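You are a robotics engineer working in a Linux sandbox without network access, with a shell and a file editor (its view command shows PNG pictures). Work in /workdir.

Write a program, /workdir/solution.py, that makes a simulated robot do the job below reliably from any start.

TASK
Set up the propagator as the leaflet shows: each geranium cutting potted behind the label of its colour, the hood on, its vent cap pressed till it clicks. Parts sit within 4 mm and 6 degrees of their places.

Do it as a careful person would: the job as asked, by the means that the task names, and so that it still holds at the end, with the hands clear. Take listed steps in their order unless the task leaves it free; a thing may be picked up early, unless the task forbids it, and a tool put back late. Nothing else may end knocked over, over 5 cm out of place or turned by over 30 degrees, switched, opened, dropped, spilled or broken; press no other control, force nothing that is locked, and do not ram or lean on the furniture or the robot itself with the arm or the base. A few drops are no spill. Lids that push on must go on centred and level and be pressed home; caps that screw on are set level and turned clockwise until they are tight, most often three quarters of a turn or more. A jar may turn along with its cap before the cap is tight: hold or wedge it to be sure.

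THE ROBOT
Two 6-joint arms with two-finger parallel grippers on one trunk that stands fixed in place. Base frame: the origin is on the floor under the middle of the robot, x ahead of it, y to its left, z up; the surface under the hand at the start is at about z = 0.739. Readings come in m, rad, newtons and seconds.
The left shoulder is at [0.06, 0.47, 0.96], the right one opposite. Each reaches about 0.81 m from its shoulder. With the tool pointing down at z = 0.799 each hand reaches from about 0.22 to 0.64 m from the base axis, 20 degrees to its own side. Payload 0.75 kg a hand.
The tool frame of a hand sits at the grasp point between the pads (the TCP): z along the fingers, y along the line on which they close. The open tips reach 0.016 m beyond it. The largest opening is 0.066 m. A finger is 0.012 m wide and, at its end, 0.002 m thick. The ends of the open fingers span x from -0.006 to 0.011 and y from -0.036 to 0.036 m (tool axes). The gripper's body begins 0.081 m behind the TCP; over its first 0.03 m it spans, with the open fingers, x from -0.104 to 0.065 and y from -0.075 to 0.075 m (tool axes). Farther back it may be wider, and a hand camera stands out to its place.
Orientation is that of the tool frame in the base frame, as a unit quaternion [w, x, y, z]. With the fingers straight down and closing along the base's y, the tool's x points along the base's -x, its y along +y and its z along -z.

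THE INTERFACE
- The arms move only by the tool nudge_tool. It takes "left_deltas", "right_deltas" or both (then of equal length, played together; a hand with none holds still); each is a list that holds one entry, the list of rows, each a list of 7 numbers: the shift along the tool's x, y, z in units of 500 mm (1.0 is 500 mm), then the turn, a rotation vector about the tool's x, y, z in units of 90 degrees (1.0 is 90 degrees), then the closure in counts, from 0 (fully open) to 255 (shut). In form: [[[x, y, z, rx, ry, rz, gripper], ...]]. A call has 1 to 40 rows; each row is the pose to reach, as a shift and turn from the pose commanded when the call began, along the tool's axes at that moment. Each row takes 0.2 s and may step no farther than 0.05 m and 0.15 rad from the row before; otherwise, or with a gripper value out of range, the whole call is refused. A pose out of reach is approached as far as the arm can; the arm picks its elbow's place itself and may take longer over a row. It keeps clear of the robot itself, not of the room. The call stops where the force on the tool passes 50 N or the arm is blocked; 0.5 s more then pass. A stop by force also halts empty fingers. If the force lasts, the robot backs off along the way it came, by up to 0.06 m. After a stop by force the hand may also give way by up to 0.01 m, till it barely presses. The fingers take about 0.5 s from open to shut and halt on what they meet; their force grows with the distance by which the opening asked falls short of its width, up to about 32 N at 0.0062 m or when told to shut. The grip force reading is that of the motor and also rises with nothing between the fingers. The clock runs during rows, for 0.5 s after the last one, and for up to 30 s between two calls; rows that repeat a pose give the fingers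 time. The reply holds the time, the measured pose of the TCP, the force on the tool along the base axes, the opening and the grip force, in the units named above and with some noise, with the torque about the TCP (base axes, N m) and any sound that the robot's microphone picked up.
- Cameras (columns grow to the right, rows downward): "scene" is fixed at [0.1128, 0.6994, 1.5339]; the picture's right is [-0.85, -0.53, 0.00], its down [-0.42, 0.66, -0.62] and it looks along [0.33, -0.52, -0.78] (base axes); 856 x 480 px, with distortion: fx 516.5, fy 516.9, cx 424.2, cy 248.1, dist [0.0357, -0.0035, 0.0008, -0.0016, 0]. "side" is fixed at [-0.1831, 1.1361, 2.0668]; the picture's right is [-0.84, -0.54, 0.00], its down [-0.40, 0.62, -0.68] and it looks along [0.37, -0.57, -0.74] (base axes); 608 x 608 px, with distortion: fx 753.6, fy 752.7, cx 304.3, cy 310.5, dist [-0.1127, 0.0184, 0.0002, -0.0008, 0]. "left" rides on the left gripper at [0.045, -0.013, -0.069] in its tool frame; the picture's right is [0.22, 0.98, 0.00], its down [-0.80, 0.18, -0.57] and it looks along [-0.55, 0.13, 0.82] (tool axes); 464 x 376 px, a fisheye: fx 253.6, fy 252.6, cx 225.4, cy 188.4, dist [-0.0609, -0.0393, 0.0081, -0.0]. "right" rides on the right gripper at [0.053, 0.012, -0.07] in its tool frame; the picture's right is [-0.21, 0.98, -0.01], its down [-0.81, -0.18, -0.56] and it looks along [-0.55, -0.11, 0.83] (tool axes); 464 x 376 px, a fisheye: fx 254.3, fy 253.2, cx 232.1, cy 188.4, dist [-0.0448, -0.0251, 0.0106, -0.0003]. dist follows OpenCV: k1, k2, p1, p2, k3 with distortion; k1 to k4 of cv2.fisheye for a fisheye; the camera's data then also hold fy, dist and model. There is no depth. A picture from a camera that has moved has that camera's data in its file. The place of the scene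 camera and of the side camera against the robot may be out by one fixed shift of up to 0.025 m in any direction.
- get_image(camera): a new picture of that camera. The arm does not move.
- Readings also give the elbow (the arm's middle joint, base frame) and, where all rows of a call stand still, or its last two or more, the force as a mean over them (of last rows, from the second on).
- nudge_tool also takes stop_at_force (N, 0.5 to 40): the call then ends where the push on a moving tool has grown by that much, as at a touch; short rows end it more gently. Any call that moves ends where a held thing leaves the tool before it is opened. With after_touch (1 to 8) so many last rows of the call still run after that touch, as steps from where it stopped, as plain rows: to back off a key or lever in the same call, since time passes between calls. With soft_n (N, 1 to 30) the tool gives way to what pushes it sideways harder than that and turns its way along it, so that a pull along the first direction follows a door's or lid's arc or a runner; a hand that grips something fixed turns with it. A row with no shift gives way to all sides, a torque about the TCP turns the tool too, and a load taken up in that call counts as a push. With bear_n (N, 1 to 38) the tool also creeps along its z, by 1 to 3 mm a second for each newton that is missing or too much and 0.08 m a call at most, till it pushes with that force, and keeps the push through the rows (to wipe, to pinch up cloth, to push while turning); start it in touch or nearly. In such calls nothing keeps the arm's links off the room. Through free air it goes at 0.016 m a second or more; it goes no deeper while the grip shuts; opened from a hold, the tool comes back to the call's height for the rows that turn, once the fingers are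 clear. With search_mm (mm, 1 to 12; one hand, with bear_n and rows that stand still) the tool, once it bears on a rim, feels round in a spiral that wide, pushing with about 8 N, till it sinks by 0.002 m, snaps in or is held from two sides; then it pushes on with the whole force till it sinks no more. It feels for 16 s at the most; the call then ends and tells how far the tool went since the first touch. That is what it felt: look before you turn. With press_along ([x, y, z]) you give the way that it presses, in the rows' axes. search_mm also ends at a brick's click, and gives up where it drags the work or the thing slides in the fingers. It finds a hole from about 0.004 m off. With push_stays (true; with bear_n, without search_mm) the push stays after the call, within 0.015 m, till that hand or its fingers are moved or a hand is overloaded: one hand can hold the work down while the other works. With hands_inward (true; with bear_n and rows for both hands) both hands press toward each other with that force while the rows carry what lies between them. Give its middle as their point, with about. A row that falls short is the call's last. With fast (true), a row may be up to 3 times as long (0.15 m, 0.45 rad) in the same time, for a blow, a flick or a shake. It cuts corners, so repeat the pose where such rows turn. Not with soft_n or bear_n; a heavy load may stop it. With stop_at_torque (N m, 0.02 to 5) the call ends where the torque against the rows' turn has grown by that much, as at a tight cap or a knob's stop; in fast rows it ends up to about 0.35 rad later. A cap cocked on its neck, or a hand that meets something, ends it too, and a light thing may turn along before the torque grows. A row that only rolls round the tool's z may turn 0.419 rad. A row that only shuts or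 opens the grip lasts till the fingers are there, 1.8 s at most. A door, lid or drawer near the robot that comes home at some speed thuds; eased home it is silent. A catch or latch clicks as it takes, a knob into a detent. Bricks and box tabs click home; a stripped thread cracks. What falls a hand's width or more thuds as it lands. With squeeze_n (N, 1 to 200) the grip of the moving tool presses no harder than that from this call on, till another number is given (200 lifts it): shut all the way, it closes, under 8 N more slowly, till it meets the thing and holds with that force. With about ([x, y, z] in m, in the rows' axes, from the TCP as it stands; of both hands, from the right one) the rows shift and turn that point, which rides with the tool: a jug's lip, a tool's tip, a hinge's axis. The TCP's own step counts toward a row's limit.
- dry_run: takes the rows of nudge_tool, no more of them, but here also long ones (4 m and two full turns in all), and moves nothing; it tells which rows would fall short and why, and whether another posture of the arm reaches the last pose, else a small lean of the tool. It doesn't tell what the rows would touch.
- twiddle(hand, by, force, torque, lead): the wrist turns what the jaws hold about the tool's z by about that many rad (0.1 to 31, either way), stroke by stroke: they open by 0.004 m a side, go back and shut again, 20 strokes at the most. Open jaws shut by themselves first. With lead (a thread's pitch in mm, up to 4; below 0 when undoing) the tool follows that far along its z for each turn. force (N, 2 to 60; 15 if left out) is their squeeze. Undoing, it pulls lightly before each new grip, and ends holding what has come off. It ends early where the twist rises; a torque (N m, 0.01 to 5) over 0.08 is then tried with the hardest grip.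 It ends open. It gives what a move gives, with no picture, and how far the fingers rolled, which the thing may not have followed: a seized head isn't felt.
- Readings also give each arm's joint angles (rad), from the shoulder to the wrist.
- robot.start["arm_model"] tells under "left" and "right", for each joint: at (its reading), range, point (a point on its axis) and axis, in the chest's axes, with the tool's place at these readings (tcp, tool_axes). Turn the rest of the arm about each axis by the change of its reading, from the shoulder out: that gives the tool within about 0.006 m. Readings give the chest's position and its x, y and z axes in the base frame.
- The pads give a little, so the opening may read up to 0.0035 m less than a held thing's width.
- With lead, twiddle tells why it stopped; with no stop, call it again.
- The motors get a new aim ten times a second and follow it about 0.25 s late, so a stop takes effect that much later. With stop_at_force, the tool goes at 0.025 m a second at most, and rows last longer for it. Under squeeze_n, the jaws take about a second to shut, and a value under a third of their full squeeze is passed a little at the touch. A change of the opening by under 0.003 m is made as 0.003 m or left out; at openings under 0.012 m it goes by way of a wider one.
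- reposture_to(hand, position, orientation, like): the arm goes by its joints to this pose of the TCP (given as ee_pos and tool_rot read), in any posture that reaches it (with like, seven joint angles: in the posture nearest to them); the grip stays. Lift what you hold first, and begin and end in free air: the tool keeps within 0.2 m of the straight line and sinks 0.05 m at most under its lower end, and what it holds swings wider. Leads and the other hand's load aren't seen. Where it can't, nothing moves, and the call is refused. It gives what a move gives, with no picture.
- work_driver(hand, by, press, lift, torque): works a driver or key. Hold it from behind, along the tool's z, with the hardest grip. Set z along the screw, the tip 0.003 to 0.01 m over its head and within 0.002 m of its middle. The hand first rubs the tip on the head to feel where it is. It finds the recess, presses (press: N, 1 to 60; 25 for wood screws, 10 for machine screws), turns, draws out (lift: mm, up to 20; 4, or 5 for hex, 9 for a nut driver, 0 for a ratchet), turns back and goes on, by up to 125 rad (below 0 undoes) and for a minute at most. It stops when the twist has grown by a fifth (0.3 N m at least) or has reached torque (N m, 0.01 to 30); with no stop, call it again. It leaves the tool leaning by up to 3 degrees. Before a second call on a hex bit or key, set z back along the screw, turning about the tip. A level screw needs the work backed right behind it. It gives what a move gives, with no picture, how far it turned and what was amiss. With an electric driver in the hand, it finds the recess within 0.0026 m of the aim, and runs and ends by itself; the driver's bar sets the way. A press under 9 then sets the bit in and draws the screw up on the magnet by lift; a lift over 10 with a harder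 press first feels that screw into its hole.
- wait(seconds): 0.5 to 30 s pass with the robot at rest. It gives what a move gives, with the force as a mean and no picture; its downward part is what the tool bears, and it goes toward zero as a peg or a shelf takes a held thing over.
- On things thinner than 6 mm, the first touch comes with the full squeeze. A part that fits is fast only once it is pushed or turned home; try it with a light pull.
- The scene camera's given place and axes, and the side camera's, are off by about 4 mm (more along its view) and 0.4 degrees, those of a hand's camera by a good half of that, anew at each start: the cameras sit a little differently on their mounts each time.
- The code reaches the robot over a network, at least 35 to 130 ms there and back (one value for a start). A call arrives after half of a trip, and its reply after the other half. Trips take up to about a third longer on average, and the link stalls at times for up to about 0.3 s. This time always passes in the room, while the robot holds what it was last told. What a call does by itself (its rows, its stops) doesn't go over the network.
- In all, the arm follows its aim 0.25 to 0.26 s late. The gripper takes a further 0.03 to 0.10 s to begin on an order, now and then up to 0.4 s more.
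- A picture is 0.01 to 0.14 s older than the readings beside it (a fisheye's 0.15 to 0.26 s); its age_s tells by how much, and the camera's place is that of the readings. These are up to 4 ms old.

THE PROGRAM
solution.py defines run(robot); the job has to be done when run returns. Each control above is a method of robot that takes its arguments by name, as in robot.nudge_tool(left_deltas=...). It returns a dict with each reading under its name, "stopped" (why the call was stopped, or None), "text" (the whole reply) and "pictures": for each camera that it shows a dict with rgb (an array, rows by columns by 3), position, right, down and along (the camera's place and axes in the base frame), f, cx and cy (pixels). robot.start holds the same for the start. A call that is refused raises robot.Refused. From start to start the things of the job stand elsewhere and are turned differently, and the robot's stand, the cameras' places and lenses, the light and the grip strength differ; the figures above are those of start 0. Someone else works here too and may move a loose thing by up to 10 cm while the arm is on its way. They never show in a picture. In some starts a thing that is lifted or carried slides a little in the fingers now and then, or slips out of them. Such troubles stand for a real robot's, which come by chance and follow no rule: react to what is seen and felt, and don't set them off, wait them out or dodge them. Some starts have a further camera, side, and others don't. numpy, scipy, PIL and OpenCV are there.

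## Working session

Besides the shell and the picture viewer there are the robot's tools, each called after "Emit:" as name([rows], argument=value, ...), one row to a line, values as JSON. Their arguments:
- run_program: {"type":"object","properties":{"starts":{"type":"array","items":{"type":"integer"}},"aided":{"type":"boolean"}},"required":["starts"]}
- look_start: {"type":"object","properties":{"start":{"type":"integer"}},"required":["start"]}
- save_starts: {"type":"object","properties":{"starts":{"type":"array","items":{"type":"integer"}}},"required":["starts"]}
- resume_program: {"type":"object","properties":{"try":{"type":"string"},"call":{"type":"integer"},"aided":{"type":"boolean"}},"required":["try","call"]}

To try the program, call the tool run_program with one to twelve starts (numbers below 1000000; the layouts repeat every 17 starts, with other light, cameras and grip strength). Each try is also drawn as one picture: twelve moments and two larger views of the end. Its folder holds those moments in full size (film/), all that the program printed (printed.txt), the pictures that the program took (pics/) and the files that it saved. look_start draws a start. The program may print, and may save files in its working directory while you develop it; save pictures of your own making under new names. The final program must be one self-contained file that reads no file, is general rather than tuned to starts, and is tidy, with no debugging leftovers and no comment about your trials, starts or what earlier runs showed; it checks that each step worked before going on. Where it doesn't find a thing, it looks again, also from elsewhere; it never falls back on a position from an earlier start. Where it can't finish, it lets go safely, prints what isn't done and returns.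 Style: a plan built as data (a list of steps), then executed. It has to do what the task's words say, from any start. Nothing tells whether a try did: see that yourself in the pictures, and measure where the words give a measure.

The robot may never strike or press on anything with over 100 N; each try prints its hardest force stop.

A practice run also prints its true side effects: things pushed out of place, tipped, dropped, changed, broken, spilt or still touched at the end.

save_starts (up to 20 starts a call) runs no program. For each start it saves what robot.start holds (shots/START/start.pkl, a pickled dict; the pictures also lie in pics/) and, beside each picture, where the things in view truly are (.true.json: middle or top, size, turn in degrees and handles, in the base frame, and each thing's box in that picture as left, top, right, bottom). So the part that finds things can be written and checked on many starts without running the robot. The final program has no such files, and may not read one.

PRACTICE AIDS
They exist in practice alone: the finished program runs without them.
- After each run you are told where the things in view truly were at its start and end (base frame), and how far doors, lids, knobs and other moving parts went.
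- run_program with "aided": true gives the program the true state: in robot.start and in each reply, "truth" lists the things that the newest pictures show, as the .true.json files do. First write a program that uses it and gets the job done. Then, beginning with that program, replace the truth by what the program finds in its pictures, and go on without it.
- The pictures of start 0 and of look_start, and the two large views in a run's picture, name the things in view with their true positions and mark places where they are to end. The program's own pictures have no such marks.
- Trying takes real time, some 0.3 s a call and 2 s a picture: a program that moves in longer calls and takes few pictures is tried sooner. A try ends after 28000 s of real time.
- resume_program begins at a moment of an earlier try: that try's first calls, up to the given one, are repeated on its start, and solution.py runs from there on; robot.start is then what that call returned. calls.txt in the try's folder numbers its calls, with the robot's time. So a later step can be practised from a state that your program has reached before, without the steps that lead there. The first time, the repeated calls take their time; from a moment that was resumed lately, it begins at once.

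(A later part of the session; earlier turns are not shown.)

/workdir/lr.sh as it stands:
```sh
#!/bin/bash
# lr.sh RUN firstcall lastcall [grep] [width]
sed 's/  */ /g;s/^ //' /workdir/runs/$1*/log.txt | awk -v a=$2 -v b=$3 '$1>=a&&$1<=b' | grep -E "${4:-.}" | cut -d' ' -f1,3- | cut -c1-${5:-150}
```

```bash
cd /workdir; ./lr.sh 080_start210 172 184 . 220; echo ...; ./lr.sh 080_start210 228 340 . 200 | head -120
```

```text
172 look#58 l red pot n1 1.00 err[ 0.2 -1.7 0.6] yaw0 tilt 0/0
173 move l [302.2 646.3 64.4] miss [ 0.7 0.2 -0.1 0. 0.1 0.3] F [0.3 1.6 3.5]
174 look#59 l red pot n1 1.00 err[ 0.6 -1.6 0.6] yaw0 tilt 0/0
175 move l [302.6 646.4 51.4] miss [-0.2 -0.3 0.3 0.2 -0.1 0. ] F [0.1 0.8 2.9]
176 move l [302.6 646.4 42.4] miss [ 0.2 0. -0.3 0.2 -0.1 -0.1] F [2.1 1.4 3.3]
177 shut gap 54.4
178 move l [302.5 646.2 81.5] miss [-2.3 -2.3 -2.2 -0.6 0.6 -0.5] F [-1.2 -1.8 -5.9]
179 look#60 l red pot n1 0.97 err[ 0.4 -1.7 1.5] yaw0 tilt 1/1
180 TEXT nudge_tool stopped in row 8 (left hand): the held thing left the tool; the commanded pose is now the measured one
180 move l [300. 643.8 191.7] miss [ -0.9 -0.1 -41.7 0.1 0.1 0.2] F [2.2 0.9 1.2]
180 PRINT seat red pot: the left arm was stopped: stopped in row 8 (left hand): the held thing left the tool; the commanded pose is now the measured one
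183 move l [299.1 643.7 150. ] miss [-0.4 0.5 -0. -0. -0. 0. ] F [-0.5 -1.1 -0.5]
...
229 move l [469.4 50.7 87.8] miss [ 2.4 -3.1 3. -0.2 -0.2 0.1] F [ 2.4 -0.7 3.2]
230 look#76 l red cutting n0 None err[4.8 0.5 0.8] yaw0 tilt 0/0
230 COLOUR red cutting 1.00
231 move l [475.1 38.3 52.4] miss [-1.4 0.6 -2.2 -0. 0.4 0. ] F [-7.5 7.7 2.4]
232 look#77 l red cutting n0 None err[4.8 0.5 0.8] yaw0 tilt 0/0
232 COLOUR red cutting 1.00
233 move l [477.1 34.1 40.2] miss [-0.8 0.6 -1. 0. 0.3 0. ] F [-7.7 7.7 2.4]
234 move l [478.4 31.2 31.8] miss [-0.6 0.8 -0.5 0. 0.2 0.1] F [-7.6 7.9 2.4]
235 shut gap 38.6
236 move l [480.5 29.6 72.5] miss [ 0.1 -1.1 -1.5 0.1 -0.1 -0.3] F [-2.5 1.8 -5.5]
238 TEXT nudge_tool stopped in row 6 (left hand): the held thing left the tool; the commanded pose is now the measured one
238 move l [480.6 28.4 182.6] miss [ 0.4 -0.2 -37.4 -0.1 -0.4 0.4] F [ 1.1 -0.7 -0.5]
238 PRINT seat red cutting: the left arm was stopped: stopped in row 6 (left hand): the held thing left the tool; the commanded pose is now the measured one
241 move l [481.1 28.3 145.2] miss [ 1.3 0.4 0.1 0.1 -0.4 0. ] F [-1. 0.2 -1.3]
244 move l [310.2 670.1 262.9] miss [ 1. -0.1 3.3 0.4 -0.2 0.2] F [6.4 4.4 3.3]
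248 move l [493.9 166.6 182.3] miss [-0.9 3.4 -2. 0.1 0.4 -0. ] F [-10.6 8.7 -2.7]
250 move l [385. 97.1 211.6] miss [ 1. -0.3 -1.1 -0.3 -0. -0.3] F [-10.3 12.7 -3.3]
252 move l [353.8 -19. 182.3] miss [-0.2 -0.6 -0.2 -0.1 -0.1 0. ] F [ 4.7 -5.4 3.7]
253 FIND red cutting 0.77+0.90 err[ 2.9 0.5 -0.2] yaw0 tilt 0/5 of 0.77+0.90
253 ROUTE red cutting 3.0 ('left', 21, 0.0, False) 0s
254 move l [469.4 -43.7 158.4] miss [ 0. -0.6 1.4 0. 0.3 -0.2] F [-5.7 4.9 0.7]
255 look#84 l red cutting n1 0.23 err[ 2.9 0.5 -0.2] yaw0 tilt 0/5
255 look#84 l red cutting n1 0.66 err[ 6. 12.4 -0.2] yaw0 tilt 0/5
257 move l [443.6 43.2 87.8] miss [ 1.5 -2.2 5.4 -0.8 -0.9 -0. ] F [ 2.2 -1.6 2.1]
258 look#85 l red cutting n0 None err[ 6. 12.4 -0.2] yaw0 tilt 0/5
258 COLOUR red cutting 1.00
259 move l [445.9 29.8 52.4] miss [-0.4 2.3 -0.2 0. 0. 0.3] F [-7.5 7.5 1.8]
260 look#86 l red cutting n0 None err[ 6. 12.4 -0.2] yaw0 tilt 0/5
260 COLOUR red cutting 1.00
261 move l [446.7 25.2 40.2] miss [-0.4 1. -1. 0.1 0. 0.2] F [-7.5 7.7 2.4]
262 move l [447.3 22. 31.8] miss [ 1.1 -2.4 0.7 -0.1 -0.1 -0.1] F [-2.2 3.1 2.2]
263 shut gap 0.0
265 move l [447. 32.9 109.9] miss [-0.7 -0. -2.7 0.6 -0. -0.4] F [ 5.8 -6.5 -1.6]
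266 PRINT seat red cutting: the fingers missed the red cutting
268 move l [310.2 670.1 262.9] miss [ 0.4 -0.3 3.4 0.3 -0.5 0. ] F [7.1 5.3 2.4]
272 move l [467.2 157.5 182.3] miss [-0.1 0.8 -2.4 -0. 0.3 0. ] F [-9.5 10. -1.9]
274 move l [366.1 79.4 211.6] miss [ 0.3 0.7 0.8 -0. 0.3 -0.1] F [-8.1 12.3 -2. ]
276 move l [320.8 -26.1 182.3] miss [-1.3 0.1 0.2 -0.1 0.1 -0. ] F [-4.7 9. 0.2]
277 FIND red cutting 0.80+1.00 err[5.3 2. 0.7] yaw0 tilt 0/2 of 0.80+1.00
277 ROUTE red cutting 5.7 ('left', 21, 0.0, False) 0s
278 move l [449.8 -44.4 158.4] miss [ 1. 0.4 -0.6 -0. -0.4 0.1] F [-2. 1.3 0.2]
279 look#92 l red cutting n0 None err[5.3 2. 0.7] yaw0 tilt 0/2
279 COLOUR red cutting 1.00
281 move l [454.1 18.9 87.8] miss [ 1.1 -1.4 2.5 -0.1 -0.3 -0.1] F [ 1.3 -1.8 3. ]
282 look#93 l red cutting n0 None err[5.3 2. 0.7] yaw0 tilt 0/2
282 COLOUR red cutting 1.00
283 move l [452.9 5.4 52.4] miss [-1.5 0.9 -3.6 0.4 0.3 -0.2] F [-8.3 9.7 2.4]
284 look#94 l red cutting n0 None err[5.3 2. 0.7] yaw0 tilt 0/2
284 COLOUR red cutting 1.00
285 move l [452.5 0.7 40.2] miss [ 0.2 0.5 -0.2 0.3 0.3 0.2] F [-9.3 9.7 2.7]
286 move l [452.2 -2.5 31.8] miss [ 0.2 0.8 -0.1 -0.2 0.2 -0. ] F [-8.8 9.9 2.8]
287 shut gap 38.6
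288 move l [452.5 -3.6 70.9] miss [-1.1 -0.8 -5.4 0.1 0.1 0.1] F [-0.8 1.7 -4.7]
290 move l [451.4 -4.4 180.9] miss [-0.6 0.6 -1. 0.1 -0.1 0. ] F [-0.5 1.4 -5.5]
292 move l [455.3 388.3 126.2] miss [ 4.3 -1.8 5.8 -0.2 -0.4 0.4] F [ 1.5 -2.2 3.3]
293 look#96 l base n2 0.98 err[1. 0.2 1. ] yaw0 tilt 0/0
293 SLIDE red cutting [4 5 1] tilt 2 left 7
294 move l [454.9 389.1 95.6] miss [ 1.3 -0.2 0.1 -0.1 -0.1 -0.1] F [ 0.3 -0.8 2.4]
295 move l [453.9 389.2 86.2] miss [ 1.1 -0.2 0.3 -0.2 -0.3 -0. ] F [ 2.5 -2. 2.5]
296 move l [453.9 389.2 76.9] miss [ 1.2 -0.2 0.8 -0.1 -0.3 0.2] F [ 2.3 -1.7 2.5]
297 move l [453.9 389.1 67.7] miss [ 1.7 -0.5 1.7 -0.2 -0.3 0.1] F [ 3.2 -1.4 2. ]
297 INSERT red cutting True [ 0.6 -0.9 25.2]
299 move l [465.9 378.6 146.7] miss [-0.8 0.4 -2.4 0.1 0.1 0. ] F [-1. 0.9 -4.8]
301 look#97 l base n5 0.96 err[1.8 0.4 1. ] yaw0 tilt 0/0
301 COLOUR red cutting 0.97
301 SHOWS red cutting True -1.00
301 SEAT red cutting True [ 0. 0. -0.] 0 err[ 2.4 -2.7 2.1] yaw0 tilt 0/0
301 === CHECKPOINT seat white cutting
301 ROUTE white cutting 16.7 ('left', 45, 0.0, False) 22s
303 move l [710.9 386.5 159.6] miss [-0.5 -0.2 -0.4 -0. 0.1 0.1] F [-9.9 3.4 0.8]
304 look#98 l white cutting n1 0.19 err[397.5 441.9 -29. ] yaw0 tilt 83/0
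304 look#98 l white cutting n1 0.30 err[397.5 441.9 -29. ] yaw0 tilt 83/0
304 COLOUR white cutting -0.30
304 PRINT seat white cutting: the white cutting is not where it was
305 move l [310.2 670.1 263. ] miss [ 1.2 0.6 2.6 0.4 -0.3 0. ] F [7.7 4.6 1.2]
308 move l [613.4 612.9 182.3] miss [-0.7 -0.5 -0.6 0.1 0.2 -0.2] F [-7.2 -0.8 0.4]
310 move l [555.9 497.4 211.6] miss [ 0.5 1.1 0.3 -0. -0.1 0. ] F [17.1 1.3 1.5]
312 move l [627.7 418.2 182.3] miss [-0.4 0.6 -2.1 -0.1 0.3 0. ] F [-11.7 1.1 -2. ]
313 FIND white cutting 0.47+0.48 err[381.9 437.4 6.9] yaw0 tilt 83/0 of 0.25+0.42 0.24+0.36 0.23+0.41 0.22+0.03 0.22+0.23 0.20+0.24 0.17+0.41 0.17+0.31 0.60+0.31 0.49+0.24 0.47+0.48 0.47+0.41 0.44+0.2
313 ROUTE white cutting 13.0 ('left', 55, 0.0, False) 20s
314 move l [693.1 429.1 165.8] miss [-0.1 -2. -0.8 0.1 -0. -0.3] F [12.1 1.3 -2.8]
315 look#104 l white cutting n1 0.31 err[381.9 437.4 6.9] yaw0 tilt 83/0
315 look#104 l white cutting n1 0.35 err[381.9 437.4 6.9] yaw0 tilt 83/0
315 COLOUR white cutting 0.36
315 PRINT seat white cutting: the white cutting is not where it was
316 move l [310.2 670.1 263. ] miss [-0.3 0.4 2.6 0.4 -0. 0.6] F [6.5 4.8 3.2]
319 move l [624.2 545.6 182.3] miss [ 0. 1.8 -1.3 -0. 0. 0. ] F [ 2. -0.3 2.1]
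321 move l [555.7 433.6 211.6] miss [-0.2 1.1 0. -0.1 0.3 -0.3] F [-1.8 1.4 -4.4]
323 move l [616.4 342.4 182.3] miss [-0.6 0.4 -3.7 -0.1 0.3 0. ] F [-16.8 4.1 -3.3]
324 FIND white cutting 0.44+0.46 err[383.3 423.4 6.8] yaw0 tilt 83/0 of 0.26+0.32 0.23+0.27 0.22+0.23 0.20+0.23 0.20+0.06 0.19+0.32 0.18+0.35 0.18+0.18 0.56+0.33 0.52+0.32 0.48+0.26 0.47+0.39 0.45+0.2
324 ROUTE white cutting 11.5 ('left', 45, 0.0, False) 1s
325 move l [694.9 422.2 166.4] miss [ 1. -3.2 3.1 -0.3 -0.5 -0.2] F [10.5 0.6 -3.5]
326 look#110 l white cutting n1 0.46 err[390.1 421.9 7. ] yaw0 tilt 83/0
328 move l [721.5 481.6 86.7] miss [-4.2 0.4 -6.2 -0.1 1.2 0.2] F [-9.1 -0.3 4. ]
329 look#111 l white cutting n1 0.29 err[390.1 421.9 7. ] yaw0 tilt 83/0
329 look#111 l white cutting n1 0.41 err[390.1 421.9 7. ] yaw0 tilt 83/0
329 COLOUR white cutting 0.11
329 PRINT seat white cutting: the white cutting is not where it was
331 move l [310.2 670.1 263. ] miss [ 0.9 1.6 6.7 0.8 -0.5 0.1] F [6.3 4.9 2.3]
334 move l [625.4 535. 182.3] miss [ 0.9 0.7 -0.4 0. -0.2 0. ] F [3.5 0.9 2.1]
336 move l [555.2 427.1 211.6] miss [ 0.1 0.3 -1.3 -0.2 0.3 -0.1] F [-7.8 1.7 0.1]
338 move l [615. 337.2 182.3] miss [-1. -0.6 -1.6 -0.1 0. -0.1] F [2.1 0.1 1.4]
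339 FIND white cutting 0.44+0.50 err[383.2 421. 6.6] yaw0 tilt 83/0 of 0.23+0.21 0.22+0.31 0.22+0.29 0.21+0.27 0.20+0.07 0.20+0.21 0.19+0.30 0.18+0.19 0.61+0.35 0.50+0.33 0.50+0.28 0.49+0.41 0.46+0.30
339 ROUTE white cutting 11.6 ('left', 45, 0.0, False) 1s
340 move l [695.4 419.1 166.5] miss [ 2. -3.3 -0. -0.2 -0.1 -0.5] F [10.2 -0.2 -4.1]
```

```bash
cd /workdir; cat src/50_arm.py
```

```text
# ---------------------------------------------------------------- the arms

UPPER_ARM, FOREARM, HAND = np.array([0.05955, 0, 0.3]), 0.3, 0.1997
JOINT_RANGE = np.array([[-3.0, -1.0, 0.36, -2.9, 0.2, -3.0], [3.0, 1.21, 2.9, 2.9, 2.17, 3.0]])
FINGERTIP = np.array([4.1, 0, 15.85]) * MM
WIDEST = 66 * MM
NEAREST = 0.14  # that the tool may come to the shoulder's upright axis
ROW_TIME, TURN_RATE = 0.2, 0.65
BRISK, STEADY, GENTLE, CREEP = 0.2, 0.07, 0.025, 0.005
CLICK = re.compile("heard:.*(click|snap)")

FINGERS = {side: finger_shape(side) for side in (-1, 1)}
HAND_SHAPE = Shape(0, [box("hand", (-35, 40), (-75, 75), (-150, -81)), box("hand", (-106, -30), (-30, 30), (-150, -81)),
                       box("hand", (30, 68), (-32, 32), (-115, -62)), box("hand", (-35, 35), (-45, 45), (-235, -150))])
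LINK_SHAPES = (Shape(0, [box("hand", (-30, 85), (-55, 55), (-60, 335))]),
               Shape(0, [box("hand", (-30, 30), (-50, 50), (0, 310))]))


def links_of(joints):
    """Poses of upper arm, forearm and tool, seen from the shoulder."""
    upper = turn(Z * joints[0]) @ turn(Y * joints[1])
    fore = upper @ pose(UPPER_ARM, rotation(Y * joints[2]))
    wrist = fore @ pose(Z * FOREARM, rotation(Z * joints[3]) @ rotation(Y * joints[4]))
    return upper, fore, wrist @ pose(Z * HAND, rotation(Z * joints[5]))


def joints_of(tool):
    """Joint angles, elbow up, for a tool pose seen from the shoulder. Out of reach, the arm is stretched."""
    wrist = tool[:3, 3] - tool[:3, 2] * HAND
    upper, crook = np.linalg.norm(UPPER_ARM), math.atan2(UPPER_ARM[0], UPPER_ARM[2])
    bend = math.acos(np.clip((wrist @ wrist - upper ** 2 - FOREARM ** 2) / (2 * upper * FOREARM), -1, 1))
    swing = math.atan2(wrist[1], wrist[0])
    lift = (math.atan2(math.hypot(*wrist[:2]), wrist[2]) - crook
            - math.atan2(FOREARM * math.sin(bend), upper + FOREARM * math.cos(bend)))
    rest = (rotation(Z * swing) @ rotation(Y * (lift + bend + crook))).T @ tool[:3, :3]
    return np.array([swing, lift, bend + crook, math.atan2(rest[1, 2], rest[0, 2]), lean(rest),
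                     math.atan2(rest[2, 1], -rest[2, 0])])


def hand_pose(fingertip, yaw, pitch=0.0):
    """The tool with its fingertips at a point: pointing down, tilted by pitch toward the direction yaw."""
    return pose(fingertip, rotation(Z * yaw) @ rotation(Y * (math.pi - pitch))) @ pose(-FINGERTIP)


def in_mm(frame):
    return frame @ np.diag([MM, MM, MM, 1])


def hand_parts(tool, gap):
    return [(HAND_SHAPE, in_mm(tool))] + [(FINGERS[side], in_mm(tool @ pose(Y * side * gap / 2))) for side in FINGERS]


class Trouble(Exception):
    """A step went wrong in a way that calls for a fresh look."""


class Arm:
    """Moves a hand to true poses: it allows for the believed calibration and for the lag of its soft joints."""

    def __init__(self, world, robot, side):
        self.world, self.robot, self.side = world, robot, side
        self.belief = belief = world.belief
        start = robot.start
        self.outward = 1 if side == "left" else -1
        self.shoulder = pose(np.add(start["chest position"], start["arm_model"][side]["point"][1]))
        self.stand = belief.add(spread([6, 6, 1], 0.2))
        self.offsets = belief.add(np.array([0.8, 0.5, 0.5, 3, 2.5, 3.5]) * DEG)
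        self.jitter = belief.add(np.zeros(6))
        self.mount = belief.add(spread([1.8, 1.8, 3], 0.25))
        self.closure, self.held, self.clicked = 0, None, False
        self._read(start)
        self._lose_command()
        self.lag = np.zeros((2, 6))
        self.direction = np.zeros(6)
        self.aim = self.joints

        self.lens = inverse(self.command) @ Picture(side, start["pictures"][side]).told
        self.tool = Frame(belief, np.r_[self.stand, self.offsets, self.jitter],
                          lambda state: self._links(state, self.joints)[2])
        self.fingers = [Thing(world, f"{side} finger", FINGERS[way], scaled=False) for way in FINGERS]

    def _read(self, reply):
        mirror = np.array([-1, 1, 1, -1, 1, -1]) if self.side == "left" else 1
        self.joints = np.delete(reply[f"{self.side}_joint angles"], 2) * mirror
        self.gap = reply[f"{self.side}_finger_gap"]
        self.forget_jitter()
        return reply

    def forget_jitter(self):
        self.belief.reset(self.jitter, np.full(6, 0.0008))

    def doubt(self, angle):
        """Allow that, for the moment, each joint is off by about so many more degrees."""
        self.belief.loosen(self.jitter, np.eye(6) * angle * DEG)

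    def _links(self, state, joints):
        shoulder = self.shoulder @ twist(state[self.stand])
        return [shoulder @ link for link in links_of(joints + state[self.offsets] + state[self.jitter])]

    def camera(self):
        joints = self.joints
        return Frame(self.belief, np.r_[self.tool.index, self.mount],
                     lambda state: self._links(state, joints)[2] @ self.lens @ twist(state[self.mount]))

    def fingers_in(self, picture):
        """The fingers, placed as they were in a picture: any one of the hand's own camera, or a fresh one."""
        tool = self.tool
        if picture.name == self.side:
            tool = Frame(self.belief, picture.camera.index,
                         lambda state: picture.camera.at(state) @ inverse(self.lens @ twist(state[self.mount])))
        for finger, way in zip(self.fingers, FINGERS):
            finger.put(tool, pose(Y * way * self.gap / 2), spread([0, 0.1, 0], 0))
        return self.fingers

    def screens(self, camera):
        """The arm's parts that can hide things from a camera."""
        *links, tool = self._links(self.belief.mean, self.joints)
        parts = [*zip(LINK_SHAPES, map(in_mm, links)), *hand_parts(tool, self.gap)]
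        return parts[-2:] if camera == self.side else parts

    def tool_for(self, goal):
        """The tool pose that brings the held part to a goal."""
        return goal @ inverse(self.held.pose) @ self.tool.pose

    def joints_for(self, tool):
        state = self.belief.mean
        return joints_of(inverse(self.shoulder @ twist(state[self.stand])) @ tool) - state[self.offsets]

    def leeway(self, tool):
        """How far, in rad, the joints stay from their limits at this pose: negative where it is out of reach."""
        joints = self.joints_for(tool)
        return min((joints - JOINT_RANGE[0]).min(), (JOINT_RANGE[1] - joints).min())

    def overhang(self, tool):
        """How far out from the shoulder the arm's weight lies: the mean of elbow, wrist and tool."""
        _, fore, hand = links_of(self.joints_for(tool))
        return sum(math.hypot(*point[:2]) for point in (fore[:3, 3], moved(fore, Z * FOREARM), hand[:3, 3])) / 3

    def within_reach(self, tool):
        """The pose, drawn in as far as the arm's length requires, or pushed out to clear the trunk."""
        offset = (self.shoulder[:3, 3] - tool[:3, 3]) * [1, 1, 0]
        tool = pose(unit(offset) * min(0.0, np.linalg.norm(offset) - NEAREST)) @ tool
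        for _ in range(100):
            joints = self.joints_for(tool)
            if joints[2] > JOINT_RANGE[0, 2] and joints[1] < JOINT_RANGE[1, 1]:
                break
            tool = pose(unit(offset) * 3 * MM) @ tool
        return tool

    def _command_for(self, joints):
        """The pose to ask for so that the joints, which sag and rub, come to rest at these angles."""
        self.direction = np.clip(self.direction + (joints - self.aim) / 0.0015, -1, 1)
        self.aim = joints
        heft = self.held.kind.heft if self.held else 0.0
        lever = np.linalg.norm(moved(links_of(joints)[1], Z * FOREARM)[:2]) * (1 + heft)
        sag = np.array([0, -4 - 45 * lever, -7 - 14 * heft, 0, 0, 0]) / 1000
        friction = np.array([2.5, 6 + 23 * lever, 4, 2, 2, 2.5]) / 1000
        learnt = self.lag.mean(0) + self.direction * (self.lag[1] - self.lag[0]) / 2
        asked = joints + sag + friction * self.direction + learnt
        return self.shoulder @ links_of(np.clip(asked, JOINT_RANGE[0] - 0.03, JOINT_RANGE[1] + 0.01))[2]

    def _learn(self):
        miss = np.clip(self.aim - self.joints, -0.03, 0.03)
        shares = np.full((2, 6), 0.75)
        shares[int(self.direction[1] < 0), 1] = 0.2
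        self.lag = np.clip(self.lag + shares * miss, -0.06, 0.06)
        self.aim = self.aim - 0.75 * miss
        self.command_known &= bool(np.abs(self.lag).max() < 0.045)

    def send(self, commands, closing=0, **options):
        """Play commanded poses, one a row, while the fingers close by so many counts a row."""
        poses = subdivided([self.command, *commands], 0.049, 0.148)
        for first in range(0, len(poses), 20):
            steps = [inverse(self.command) @ each for each in poses[first:first + 20]]
            rows = []
            for step in steps:
                self.closure = min(255, self.closure + closing)
                rows.append(np.r_[step[:3, 3] / 0.5, rotation_vector(step) / (90 * DEG)].tolist() + [self.closure])
            reply = self._read(self.robot.nudge_tool(**{f"{self.side}_deltas": [rows]}, **options))
            self.command = poses[first + len(steps) - 1]
            self.clicked |= bool(CLICK.search(reply["text"]))
            self.command_known &= "out of reach" not in reply["text"]
            if reply["stopped"]:
                self._lose_command()
                break
        return reply

    def _lose_command(self):
        self.command, self.command_known = self.shoulder @ links_of(self.joints)[2], False

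    def _paced(self, path, speed):
        """Joint angles one row apart along a path: easing in and out, and slow where the joints have far to go."""
        path = [self.within_reach(tool) for tool in path[:1] + subdivided(path, 0.015, 0.1)]
        joints = np.array([self.joints_for(tool) for tool in path])
        steps = np.c_[list(map(gap_between, path, path[1:])), abs(np.diff(joints[:, 1:3], axis=0))]
        rates = speed, min(TURN_RATE, 20 * speed), 1.5 * speed + 0.03, 3 * speed + 0.06
        clock = np.cumsum([0, *(steps / rates).max(1) + 1e-6])
        strides = np.ones(math.ceil(clock[-1] / ROW_TIME) + 1)
        strides[[0, -1]] = 0.6, 0.4
        places = np.interp(np.cumsum(strides) / strides.sum() * clock[-1], clock, np.arange(len(path))) - 1e-9
        return [self.joints_for(blend(path[int(place)], path[int(place) + 1], place % 1)) for place in places]

    def follow(self, path, speed=STEADY, touching=False):
        """Move the tool along true poses. In free air, what it falls short by is allowed for from then on."""
        commands = [self._command_for(joints) for joints in self._paced([self.tool.pose, *path], speed)]
        reply = self.send(commands + commands[-1:])
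        if reply["stopped"]:
            raise Trouble(f"the {self.side} arm was stopped: {reply['stopped']}")
        if not touching:
            self._learn()

    def travel(self, goal):
        """Rise above everything on the table, swing over and come down to the goal."""
        if self.held or not self.command_known:
            self.follow([self._aloft(self.tool.pose)])
        if not self.command_known:
            self._renew_command()
        self.follow([*self._swing(goal), goal], self.held.kind.pace if self.held else BRISK)

    def _swing(self, goal):
        """Poses aloft that lead over a goal: evenly in the joints, and with the hand kept level if they allow it."""
        ends = [self.joints_for(self.within_reach(self._aloft(tool))) for tool in (self.tool.pose, goal)]
        even = [self._links(self.belief.mean, joints)[2] for joints in np.clip(np.linspace(*ends, 13), *JOINT_RANGE)]
        ups = np.linspace(even[0][2, :3], even[-1][2, :3], len(even))
        level = [self.within_reach(self._aloft(tool @ turn(arc(up, tool[2, :3])))) for tool, up in zip(even, ups)]
        strides = np.diff([self.joints_for(tool) for tool in level], axis=0)
        return level if min(map(self.leeway, level)) > -0.02 and abs(strides).max() < 0.9 else map(self._aloft, even)

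    def _aloft(self, tool):
        parts = hand_parts(tool, self.gap)
        if self.held:
            parts.append((self.held.shape, tool @ inverse(self.tool.pose) @ self.held.model))
        return raised(tool, max(0.0, self.world.ceiling() + 0.01 * bool(self.held) - lowest(parts)))

    def _renew_command(self):
        """After a stop the commanded pose is unknown: set it afresh where the hand is, or else on the next way."""
        position = self.command[:3, 3].tolist()
        x, y, z, w = Rotation.from_matrix(self.command[:3, :3]).as_quat().tolist()
        with contextlib.suppress(self.robot.Refused):
            self._read(self.robot.reposture_to(hand=self.side, position=position, orientation=[w, x, y, z]))
            self.lag[:] = 0
            self.command_known = True

    def view(self, point, swerve=0.0, pitch=0.0, distance=0.3):
        """A tool pose from which the hand's camera faces a point. swerve turns it from the shoulder's line of sight."""
        x, y, _ = point - self.shoulder[:3, 3]
        return self.facing(point, hand_pose((0, 0, 0), math.atan2(y, x) + swerve, pitch), distance)

    def facing(self, point, tool, distance):
        """The tool pose shifted so that the hand's camera faces a point from that far."""
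        return self.within_reach(self._aloft(pose(point - moved(tool @ self.lens, Z * distance)) @ tool))

    def park(self):
        spot = self.shoulder[:3, 3] + [0.25, 0.2 * self.outward, 0.04]
        goal = hand_pose(spot, 30 * DEG * self.outward)
        if self.held:
            goal[:3, :3] = rotation(Z * (0.6 * self.outward - self.joints[0])) @ self.tool.pose[:3, :3]
            goal[:2, 3] += goal[:2, 2] * HAND / 2
        if gap_between(self.tool.pose, goal)[0] > 0.06:
            self.travel(goal)

    def open_to(self, gap):
        closure = round(255 * max(0.0, 1 - gap / WIDEST))
        if closure != self.closure:
            self.closure = closure
            self.send([self.command])

    def let_go(self, gap):
        """Open the fingers and draw them back. Should they catch inside a rim, they are first lifted out of it."""
        held_gap = self.gap
        self.open_to(gap)
        if self.gap < gap - 5 * MM:
            self.open_to(held_gap + 3 * MM)
            self.follow([raised(self.tool.pose, 0.01)], GENTLE)
            self.open_to(gap)
        self.follow([raised(self.tool.pose @ pose(-Z * 0.04), 0.04)])
        self.open_to(WIDEST)

    def shut(self, squeeze):
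        self.send([self.command] * ((255 - self.closure) // 15 + 3), closing=15, squeeze_n=squeeze)

    def settled_gap(self):
        """The opening once the fingers have had time to close."""
        self.send([self.command] * 4)
        return self.gap

    def press_down(self, forces):
        """Push on what lies under the fingertips, harder and harder until it clicks, and ease off again."""
        start = moved(self.tool.pose, FINGERTIP)

        def recentred(rise):
            drift = (moved(self.tool.pose, FINGERTIP) - start) * [1, 1, 0]
            return [pose((Z * rise - drift) * share) @ self.command for share in (0.25, 0.5, 0.75, 1)]

        for force in forces:
            commands = recentred(0)
            self.send(commands + commands[-1:] * 8, bear_n=force, press_along=(-self.tool.pose[2, :3]).tolist())
            if self.clicked:
                break
        for _ in range(15):
            if moved(self.tool.pose, FINGERTIP)[2] < start[2] + 0.015:
                self.send(recentred(0.012))
        self._lose_command()
```

```bash
cd /workdir; ./lr.sh 080_start210 70 302 'FIND|CHECKP|PRINT' 260; ./lr.sh 080_start210 183 215 . 120
```

```text
70 FIND pink label 0.81+0.90 err[ 0.3 0.3 -2.9] yaw1 tilt 0/0 of 0.81+0.90
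70 === CHECKPOINT seat grid
98 === CHECKPOINT seat purple pot
122 === CHECKPOINT seat pink pot
145 === CHECKPOINT seat white pot
168 === CHECKPOINT seat red pot
180 PRINT seat red pot: the left arm was stopped: stopped in row 8 (left hand): the held thing left the tool; the commanded pose is now the measured one
193 FIND red pot 0.82+0.93 err[ 0.6 -1.3 0.2] yaw0 tilt 78/79 of 0.63+0.32 0.45+0.18 0.42+0.25 0.40+0.29 0.39+0.23 0.37+0.21 0.36+0.19 0.27+0.17 0.82+0.93
200 FIND white cutting 0.41+0.40 err[397.4 441.5 -28.9] yaw0 tilt 83/0 of 0.34+0.47 0.29+0.23 0.28+0.19 0.25+0.34 0.24+0.28 0.21+0.07 0.21+0.00 0.21+0.09 0.45+0.30 0.41+0.40 0.39+0.27 0.39+0.29 0.38+0.11 0.36+0.29 0.35+0.28 0.35+0.19
224 === CHECKPOINT stage hood
224 === CHECKPOINT seat red cutting
238 PRINT seat red cutting: the left arm was stopped: stopped in row 6 (left hand): the held thing left the tool; the commanded pose is now the measured one
253 FIND red cutting 0.77+0.90 err[ 2.9 0.5 -0.2] yaw0 tilt 0/5 of 0.77+0.90
266 PRINT seat red cutting: the fingers missed the red cutting
277 FIND red cutting 0.80+1.00 err[5.3 2. 0.7] yaw0 tilt 0/2 of 0.80+1.00
301 === CHECKPOINT seat white cutting
183 move l [299.1 643.7 150. ] miss [-0.4 0.5 -0. -0. -0. 0. ] F [-0.5 -1.1 -0.5]
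185 move l [310.2 670.1 262.9] miss [-1.3 -2.2 0.5 -0. 0.2 -0.2] F [ 0.2 -0.6 -5. ]
188 move l [166.3 674.5 182.3] miss [ 1.3 2.5 2.3 0.5 -0.5 0.1] F [4.7 5.3 1.7]
190 move l [240.5 570.4 211.6] miss [-0.5 0.3 -1.5 0.1 0.1 0.1] F [-5.5 -2.4 -2.9]
192 move l [336.7 513. 182.3] miss [-0.8 -0.7 0.1 -0.3 0.1 -0.1] F [-6.8 -0.7 -0.8]
193 FIND red pot 0.82+0.93 err[ 0.6 -1.3 0.2] yaw0 tilt 78/79 of 0.63+0.32 0.45+0.18 0.42+0.25 0.40+0.29 0.39+0.23 0.37+
195 move l [431.6 416.1 182.3] miss [-0.6 0. 0.6 0.2 0.1 0.3] F [-7.8 2.8 -1. ]
197 move l [378. 300. 211.6] miss [ 0.6 0.6 -0.4 0.1 -0.1 0.1] F [-8.2 5.3 -2.7]
199 move l [376. 187.9 182.3] miss [ 2.1 -1.3 2.5 -0.5 -0.5 -0.2] F [-1.1 2.3 2.6]
200 FIND white cutting 0.41+0.40 err[397.4 441.5 -28.9] yaw0 tilt 83/0 of 0.34+0.47 0.29+0.23 0.28+0.19 0.25+0.34 0.24+0
200 ROUTE red pot 6.4 ('left', 35, 0.0, False) 1s
201 move l [280.6 686.7 146.2] miss [ 0.6 -0.3 -0.2 0.2 0.1 -0.4] F [0.2 0.7 0.9]
202 look#69 l red pot n1 0.98 err[ 1.7 -2.8 0.9] yaw0 tilt 79/79
203 move l [223.5 732.1 68.7] miss [ 0.4 0.8 -0.1 0.2 0.3 0.2] F [0.7 3.2 3. ]
204 look#70 l red pot n1 0.94 err[ 1.9 -1.9 1.1] yaw0 tilt 79/79
205 move l [241.2 713.8 41.1] miss [-0.6 1.5 0.8 -0.2 -0. 0. ] F [-0.1 4. 1.8]
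206 look#71 l red pot n1 0.89 err[ 2.2 -1.9 1.2] yaw0 tilt 79/79
207 move l [247.5 707. 31.8] miss [ 0.2 0.4 -1.2 -0.1 -0.3 0.1] F [-0.4 2.7 2.6]
208 move l [251.7 702.4 25.4] miss [-0. -0.4 0.8 -0.1 -0.3 0. ] F [-0.4 3.6 2.2]
209 shut gap 53.6
210 move l [252.3 701.2 64.5] miss [ 0. -0.5 -2.7 0.1 -0. 0. ] F [ 2.3 7.1 -5.7]
211 look#72 l red pot n1 0.95 err[ 1.4 -1.6 1.7] yaw0 tilt 80/80
212 move l [252.3 700.8 173.7] miss [-2. -2.4 -2.3 -0.5 0.7 -0.2] F [-0.2 -1.4 -5.2]
214 move l [458.6 383.2 113.5] miss [ 0.3 -1.4 3.4 -0.1 -0.2 -0.1] F [2.1 0.7 2.5]
215 look#73 l base n3 1.00 err[ 0.9 -0.6 1. ] yaw0 tilt 0/0
215 look#73 l red pot n1 0.98 err[0.6 0.2 1.7] yaw0 tilt 0/0
```

```bash
cd /workdir; cat src/55_scene.py src/60_survey.py
```

```text
# ---------------------------------------------------------------- the table and what is on it

TABLE_HEIGHT = 0.739
LEAFLET_ORDER = ("red", "white", "pink", "purple")  # from the robot's left to its right
WELL_SEEN, CLEARLY_SEEN = 0.5, 0.7  # shares of the expected edges that a picture shows
ROUND = 24


@dataclass(frozen=True)
class Grip:
    """Where the pads hold a thing (mm), the hand's yaw against it (degrees), and gaps between the pads (mm)."""
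    point: tuple
    yaw: float
    width: float
    opening: float
    parting: float
    drawback: float = 0.0


@dataclass(frozen=True, eq=False)
class Kind:
    """How a kind of part is handled. Heights are mm above its seat.

    A stage of the way in tells where the leading corner is: its height, how far it is past its place along and
    across the part (mm), and by how many degrees it leads along and across."""
    turns: int  # how many turns about its upright axis leave it the same
    grips: tuple = ()
    squeeze: float = 0.0
    pace: float = 0.15  # m/s at which it is carried
    heft: float = 0.0  # the load that it adds at the shoulder, as a share of the arm's own
    overhang: float = math.inf  # of the arm, up to which the shoulder is sure to lift it
    way_in: tuple = ()
    landing: tuple = ()  # stages that follow the first one and bring the corner down on its slot
    edging: tuple = ()  # stages that then move it to the slot's end, if it has landed in the slot
    probes: tuple = ()  # stages that follow until the corner sinks in
    release: float = 0.0
    play: float = 2.0  # how far off it may be at the first stage
    slack: float = 4.5  # how far it may lag on its way down
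    visibility: float = WELL_SEEN  # the least share of its edges that a picture shows
    tumbles: tuple = ()  # tilts in which it comes to rest when it falls over


BASE = Kind(2, visibility=0.4)
RACK = Kind(2, visibility=0.4)
GRID = Kind(1, tuple(Grip((0, POT_ROW, 5.5), yaw, 20, 36, 30) for yaw in (90, -90)), squeeze=25,
            way_in=((16, -3, -3, 1.7, 5), (7.5, -3, -3, 1.7, 5), (7.5, 2.5, -3, 1.7, 5), (7.5, 1.7, -3, 0, 5),
                    (7.5, 1, 3, 0, 5), (6.5, 0.5, 1.7, 0, 0)),
            play=1.5, visibility=0.75)
POT = Kind(ROUND, (Grip((0, 0, 47), 0, 56, 66, 64),), squeeze=12, way_in=((33,),), release=2, tumbles=(78, 180))
CUTTING = Kind(ROUND, (Grip((0, 0, 36), 0, 39, 62, 58),), squeeze=6, way_in=((52,),), release=22,
               visibility=0.4, tumbles=(83,))
LABEL = Kind(2, (Grip((0, 0, 54), 0, 3, 22, 10), Grip((0, 0, 54), 90, 18, 32, 26, drawback=20)), squeeze=30,
             way_in=((34, -2.5, 0, 13), (20, 1, 0, 13), (20, 1, 0, 12), (19.5, 1, 0, 9), (18, 0.5)),
             landing=tuple((height, -2, 0, 13) for height in (32, 30, 28, 26, 24)),
             edging=tuple((height, 1, 0, 13) for height in (24, 22.5, 21)),
             probes=tuple((21, -2, across, 13)
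                          for across in (0, 0, 0, 0, -0.8, 0.8, 0.8, -0.8, -1.5, -1.5, 1.5, 1.5, 0)),
             release=2, slack=10, visibility=0.4, tumbles=(90,))
HOOD = Kind(1, tuple(Grip((0, 0, 107), yaw + skew, 49, 64, 60, abs(skew))
                     for skew in (0, -16, 16) for yaw in (90, -90)),
            squeeze=32, pace=0.06, heft=0.5, overhang=0.475,
            way_in=((11, -6, -6, 2, 5), (3, -6, -6, 2, 5), (3, 5.5, -6, 2, 5), (0.5, 3.5, -6, 0, 5),
                    (0.5, 2, 4.5, 0, 5), (0.5, 1, 3)),
            play=3, visibility=0.3)
CAP = Kind(ROUND, (Grip((0, 0, 13), 0, 31, 48, 42),), squeeze=25,
           way_in=((9, -3.5, 0, 12), (1.5, -3.5, 0, 12), (1.5, 3, 0, 12), (1, 2)),
           release=-1, play=0.9, visibility=0.3, tumbles=(46, 180))


class Part(Thing):
    def __init__(self, world, name, shape, kind):
        super().__init__(world, name, shape)
        self.kind = kind
        self.last_parent = self.last_pose = None

    def at(self, state):
        if not self.parent:
            raise Trouble(f"the {self.name} hasn't been found")
        return super().at(state)

    def lose(self):
        if self.root().parent:
            for part in self.family():
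                part.last_pose = part.pose
        self.last_parent, self.parent = self.parent or self.last_parent, None

    def foot(self):
        return self.shape.corners[self.shape.corners[:, 2] < 1] * MM * self.world.size

    def turns(self):
        return [turn(Z * angle) for angle in np.linspace(0, 2 * math.pi, self.kind.turns, endpoint=False)]

    def rest(self, tilt=0, height=0):
        """The part's pose, at the nominal size, when it rests with that tilt on a level so many mm over the table."""
        tilted = turn(X * tilt * DEG)
        corners = self.shape.solids[0].corners if self.kind is CUTTING else self.shape.corners
        return raised(tilted, (height - moved(tilted, corners)[:, 2].min()) * MM)

    def lay(self, parent, where):
        """Let the part ride on a parent, at a pose given in the base frame."""
        local = inverse(parent.pose) @ where
        local[:3, 3] /= self.world.size if isinstance(parent, Thing) else 1
        self.put(parent, local, np.zeros(6))

    def doubt(self, shift, tilt):
        """Allow that the part has moved on its parent by about so many mm and degrees, in the ways that it can."""
        if self.parent is self.world.table and not is_upright(self.pose):
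            about, freedom = pose(self.middle), [1, 1, 0.3, 0.3, 0.3, 1]
        elif self.parent is self.world.table:
            about, freedom = pose(self.middle), [1, 1, 0.3 * (self.kind is LABEL), 0, 0, 1]
        elif isinstance(self.parent, Thing):
            about, freedom = pose(self.middle), np.ones(6)
        else:
            about = self.parent.pose @ pose(FINGERTIP)
            freedom = [1, 0.15, 1, 0.15, 1, 0.15] if self.kind is LABEL else [1, 0.3, 1, 0.6, 1, 0.3]
        step = inverse(self.pose) @ about
        axes = step[:3, :3]
        root = np.block([[axes, np.cross(step[:3, 3], axes.T).T], [0 * axes, axes]]) * spread(shift, tilt) * freedom
        root[5] *= self.kind.turns != ROUND
        self.belief.loosen(self.own, root)

    def family(self):
        """The part and all that rides on it."""
        return [self] + [rider for part in self.world.parts.values() if part.parent is self for rider in part.family()]

    def root(self):
        return self.parent.root() if isinstance(self.parent, Part) else self


class World:
    def __init__(self, robot):
        self.robot = robot
        self.belief = belief = Belief()
        self.size_index = belief.add([0.03], 0.98)[0]
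        height = belief.add([0.012], TABLE_HEIGHT)
        self.table = Frame(belief, height, lambda state: pose(Z * state[height]))
        self.tabletop = np.array([[0, 0, 1]])  # bounds of the area that is known to be table
        self.arms = {side: Arm(self, robot, side) for side in ("left", "right")}
        self.fixed_cameras = {name: self._fixed_camera(Picture(name, data))
                              for name, data in robot.start["pictures"].items() if name not in self.arms}
        colours = sorted(LEAFLET_ORDER, key="white".__eq__)
        kit = [("base", base_shape(), BASE), ("grid", grid_shape(), GRID),
               *((f"{colour} pot", pot_shape(), POT) for colour in colours),
               ("hood", hood_shape(), HOOD), ("rack", rack_shape(), RACK), ("cap", cap_shape(), CAP),
               *((f"{colour} cutting", cutting_shape(colour), CUTTING) for colour in colours),
               *((f"{colour} label", label_shape(colour), LABEL) for colour in colours)]
        self.parts = {name: Part(self, name, shape, kind) for name, shape, kind in kit}

    def _fixed_camera(self, picture):
        error = self.belief.add(spread(13, 0.5))
        return Frame(self.belief, error, lambda state: picture.told @ twist(state[error]))

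    @property
    def size(self):
        return self.belief.mean[self.size_index]

    def known(self):
        return [part for part in self.parts.values() if part.root().parent]

    def standing(self):
        return [part for part in self.known() if all(part is not arm.held for arm in self.arms.values())]

    def obstacles(self, *exempt):
        return [(part.shape, part.model) for part in self.standing() if part not in exempt]

    def ceiling(self):
        """A height that clears everything on the table, also what is out of sight."""
        tops = [moved(model, shape.corners)[:, 2].max() for shape, model in self.obstacles()]
        tallest = 0.16 if self.parts["hood"].parent is self.parts["base"] else 0.115
        return max([self.table.pose[2, 3] + tallest, *tops]) + 0.025

    def off_groove(self, label):
        """The way from the rack's groove to a label that stands on the rack."""
        rack = self.parts["rack"]
        if label.kind is not LABEL or not (rack.parent and label.parent and is_upright(label.pose)):
            return np.zeros(3)
        return rack.pose[:3, 1] * (inverse(rack.pose) @ label.pose)[1, 3]

    def forget_jitter(self):
        for arm in self.arms.values():
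            arm.forget_jitter()

    def make_room(self, arm):
        for other in self.arms.values():
            if other is not arm:
                other.park()

    def picture(self, camera):
        return self.situate(Picture(camera, self.robot.get_image(camera=camera)["pictures"][camera]))

    def situate(self, picture):
        picture.camera = self.fixed_cameras.get(picture.name) or self.arms[picture.name].camera()
        picture.screens = [part for arm in self.arms.values() for part in arm.screens(picture.name)]
        return picture

    def fit(self, picture, things, needed=0.0):
        """Fit things together, leaving out those that the picture doesn't bear out.

        Gives the share of their edges that was found, or None if they aren't in view."""
        fit = Fit(self, picture, things).search().refine()
        if not fit.edges:
            return None
        support = fit.support
        overall = np.average(list(support.values()), weights=[edges.share.sum() for edges in fit.edges.values()])
        if overall >= needed:
            borne_out = [thing for thing in support if support[thing] >= min(WELL_SEEN, needed or 1)]
            if len(borne_out) < len(support):
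                fit.keep(borne_out).refine((2.5, 2))
            if fit.edges:
                fit.accept()
        return overall

    def track(self, picture, part):
        """Follow a part and its riders, searching wider if need be. False if it is gone, None if out of view."""
        for shift, tilt, margin in ((0, 0, 0), (8, 4, 0.1)):
            cov = self.belief.cov.copy()
            part.doubt(shift, tilt)
            needed = part.kind.visibility + margin
            support = self.fit(picture, part.family(), needed)
            if support is None and not shift:
                return None
            if support is not None and support >= needed:
                return True
            self.belief.cov = cov
        return False

    def track_swivel(self, picture, holder):
        """Find how a label has swivelled between the pads, in a picture that the other hand has taken of its face."""
        label, viewer = holder.held, self.arms[picture.name]
        viewer.doubt(0.3)
        self.fit(picture, holder.fingers_in(picture), WELL_SEEN)
        viewer.doubt(0.12)
        label.doubt(1.2, 3)
        local = label.local

        def swivel(angle):
            label.local = pose(FINGERTIP, rotation(Y * angle * DEG)) @ pose(-FINGERTIP) @ local

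        def merit(angle):
            swivel(angle)
            fit = Fit(self, picture, [label]).search().refine()
            left_over = np.linalg.norm((fit.state - self.belief.mean)[label.own[3:]])
            return sum(edges.weight.sum() for edges in fit.edges.values()) - 0.5 * left_over / DEG

        swivel(max(range(-72, 73, 6), key=merit))
        if (self.fit(picture, [label], CLEARLY_SEEN) or 0) < CLEARLY_SEEN:
            swivel(0)


# ---------------------------------------------------------------- finding things by their colours

# Ranges of hue (degrees), chroma and brightness, all taken against the grey of the table.
ANY = (-999, 999)
SHADES = {
    "clay": ((9, 29), (0.45, 9), ANY),
    "red": ((-14, 19), (0.6, 9), ANY),
    "pink": ((-55, -9), (0.3, 0.78), ANY),
    "purple": ((-115, -58), (0.22, 9), ANY),
    "white": (ANY, (-1, 0.25), (0.35, 9)),
    "yellow": ((42, 70), (0.3, 9), (0, 9)),
    "green": ((108, 183), (0.1, 9), (-9, 0.1)),
    "wood": ((22, 52), (0.22, 0.62), (-9, 0.2)),
    "dark": (ANY, (-1, 0.6), (-9, -0.5)),
    "pale": (ANY, (-1, 0.18), (0.15, 9)),
    "clear": (ANY, (-1, 0.3), (0.1, 9)),
    "glint": (ANY, (-1, 0.25), (0.5, 9)),
}
SOFTNESS = (7, 0.08, 0.4)
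CELL = 3 * MM
MAP_CORNER, MAP_CELLS = np.array([0.17, -0.5]), (230, 460)
CONVINCING = 0.22


def swatches_of(part, place):
    """What only glints while it stands shows its whole white face when it lies."""
    return [("white" if shade == "glint" and not is_upright(place) else shade, *samples)
            for shade, *samples in part.shape.swatches]


class View:
    """A picture made ready for looking up colours at points in the room."""

    def __init__(self, world, picture):
        self.picture, self.camera = picture, picture.camera.pose
        rows, columns = picture.rgb.shape[:2]
        pixels = np.stack(np.meshgrid(np.arange(0, columns, 4), np.arange(0, rows, 4)), -1)
        self.rays = picture.rays(pixels) @ self.camera[:3, :3].T
        self.depth = np.full(pixels.shape[:2], np.inf)
        self.hide(picture.screens, 6)
        spots = np.stack(np.meshgrid(np.arange(0.3, 0.7, 0.01), np.arange(-0.2, 0.6, 0.01), world.table.pose[2, 3]), -1)
        pixels, seen = self.locate(spots.reshape(-1, 3))
        greys = lookup(picture.plain, pixels[seen]) if seen.sum() > 100 else picture.plain[picture.usable > 0]
        grey = np.median(greys, 0)
        colour = np.log(((picture.plain - 16) / np.maximum(grey - 16, 1) + 0.125) / 1.125)
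        warm, green = colour @ [1, -0.5, -0.5], colour @ [0, 0.866, -0.866]
        hue = (np.degrees(np.arctan2(green, warm)) + 150) % 360 - 150
        self.features = np.float32([hue, np.hypot(warm, green), colour.mean(2)])

    def hide(self, placed, margin):
        hits = first_hits(placed, self.camera[:3, 3], self.rays.reshape(-1, 3), margin)[0]
        self.depth = np.minimum(self.depth, hits.reshape(self.depth.shape))

    def locate(self, points):
        """Pixels of points, and whether nothing known hides them."""
        local = moved(inverse(self.camera), points)
        pixels = self.picture.project(local)
        columns, rows = np.clip(np.round(pixels / 4), 0, np.array(self.depth.shape[::-1]) - 1).astype(int).T
        return pixels, (self.depth[rows, columns] > np.linalg.norm(local, axis=-1)) & self.picture.shows(pixels)

    def likeness(self, shade):
        """How much each pixel has a shade, 0 to 1. White outshines the table nearby; a glint is a thin bright line."""
        hue, chroma, brightness = self.features
        if shade == "white":
            weight = np.exp(-(brightness / 0.25) ** 2 - (chroma / 0.15) ** 2)
            level = cv2.GaussianBlur(weight * brightness, (0, 0), 16) / (cv2.GaussianBlur(weight, (0, 0), 16) + 0.01)
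            brightness = 2.5 * (brightness - level)
        if shade == "glint":
            widened = cv2.dilate(brightness, np.ones((3, 3)))
            brightness = 5 * cv2.morphologyEx(widened, cv2.MORPH_TOPHAT, np.ones((11, 11)))
        result = 1
        for feature, (low, high), soft in zip((hue, chroma, brightness), SHADES[shade], SOFTNESS):
            result = result * np.clip(np.minimum(feature - low, high - feature) / soft + 0.5, 0, 1)
        return cv2.dilate(result.astype(np.float32), np.ones((3, 3)), iterations=int(shade in LEAFLET_ORDER))


class Survey:
    """Slides a part's swatches over maps that tell, level by level, where the pictures agree on a shade."""

    def __init__(self, world, pictures, known):
        self.world = world
        self.views = [View(world, picture) for picture in pictures]
        self.allow_for(known)

    def allow_for(self, parts):
        self.likeness, self.layers = {}, {}
        for view in self.views:
            view.hide([(part.shape, part.model) for part in parts], 1.5)

    def evidence(self, shade, points):
        if shade not in self.likeness:
            self.likeness[shade] = [view.likeness(shade) for view in self.views]
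        total = count = 0
        for view, likeness in zip(self.views, self.likeness[shade]):
            pixels, seen = view.locate(points)
            seen &= points[:, 2] > self.world.table.pose[2, 3] - CELL
            total, count = total + lookup(likeness, pixels) * seen, count + seen
        return total / np.maximum(count, min(len(self.views), 2.5)), count > 0

    def layer(self, shade, level):
        if (shade, level) not in self.layers:
            cells = np.indices(MAP_CELLS).reshape(2, -1).T * CELL + MAP_CORNER
            points = np.c_[cells, np.full(len(cells), self.world.table.pose[2, 3] + level * 2 * CELL)]
            evidence, _ = self.evidence(shade, points)
            self.layers[shade, level] = np.pad(evidence.reshape(MAP_CELLS).astype(np.float32), 80)
        return self.layers[shade, level]

    def _mean_map(self, shade, points):
        total = 0
        for x, y, level in np.round(points / [CELL, CELL, 2 * CELL]).astype(int) + [80, 80, 0]:
            total = total + self.layer(shade, level)[x:x + MAP_CELLS[0], y:y + MAP_CELLS[1]]
        return total / len(points)

    def search(self, part, rests, near, radius):
        """Scores and likely poses of a part that rests in one of these ways, expected within a radius of a point."""
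        world, places = self.world, []
        score, which = np.full(MAP_CELLS, -1.0), np.zeros(MAP_CELLS, int)
        for rest in rests:
            period = 2 * math.pi / (part.kind.turns if abs(rest[2, 2]) > 0.99 else 1)
            centred = pose((rest[:3, 3] - moved(rest, part.shape.middle * MM) * [1, 1, 0]) * world.size, rest[:3, :3])
            for yaw in np.arange(0, period, min(15 * DEG, 9 / part.shape.radius)):
                places.append(turn(Z * yaw) @ centred)
                here = np.min([self._mean_map(shade, moved(places[-1], inside[:, :3] * MM * world.size))
                               - self._mean_map(shade, moved(places[-1], outside[:, :3] * MM * world.size))
                               for shade, inside, outside in swatches_of(part, rest)], 0)
                which[here > score] = len(places) - 1
                score = np.maximum(score, here)
        cells = np.moveaxis(np.indices(MAP_CELLS), 0, 2) * CELL + MAP_CORNER
        score -= np.maximum(0, np.linalg.norm(cells - near[:2], axis=2) - radius) * 2
        found = []
        for _ in range(8):
            peak = np.unravel_index(score.argmax(), score.shape)
            found.append((score[peak], world.table.pose @ pose([*cells[peak], 0]) @ places[which[peak]]))
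            score[np.linalg.norm(cells - cells[peak], axis=2) < 18 * MM] = -1
        return found

    def score(self, part):
        """How well the pictures show a part's first shade where the part is believed to be."""
        swatches, scores = swatches_of(part, part.pose), []
        for shade, *samples in swatches:
            if shade == swatches[0][0]:
                (inside, seen), (outside, _) = (self.evidence(shade, moved(part.model, each[:, :3]))
                                                for each in samples)
                scores += [inside[seen].mean() - outside.mean()] if seen.any() else []
        return min(scores, default=CONVINCING)

    def is_reversed(self, label):
        """Whether the word that belongs on a label's upper half shows on what is taken for its lower half."""
        halves = [corners_of(range(-4, 5), [0], range(bottom, bottom + 19)) for bottom in (7, 37)]
        unrest = np.zeros(2)
        for view in self.views:
            sights = [view.locate(moved(label.model, half)) for half in halves]
            if all(seen.all() for _, seen in sights):
                unrest += [lookup(view.picture.plain, pixels).std(0).sum() for pixels, _ in sights]
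        return unrest[0] > unrest[1]

    def has_vent_at_other_end(self, hood):
        """Whether more pictures show a dark hole in a bright collar opposite to where the vent is taken to be."""
        votes = 0.0
        for view, end in itertools.product(self.views, (-1, 1)):
            rings = [circle(radius, 98, 16, (end * VENT, 0))[:, :3] for radius in (6, 15.5)]
            sights = [view.locate(moved(hood.model, ring)) for ring in rings]
            if all(seen.all() for _, seen in sights):
                hole, collar = (lookup(view.picture.colour, pixels).mean(1) for pixels, _ in sights)
                votes -= end * np.clip(np.percentile(collar - hole, 15) / 0.04, 0, 1)
        return votes > 0.7
```

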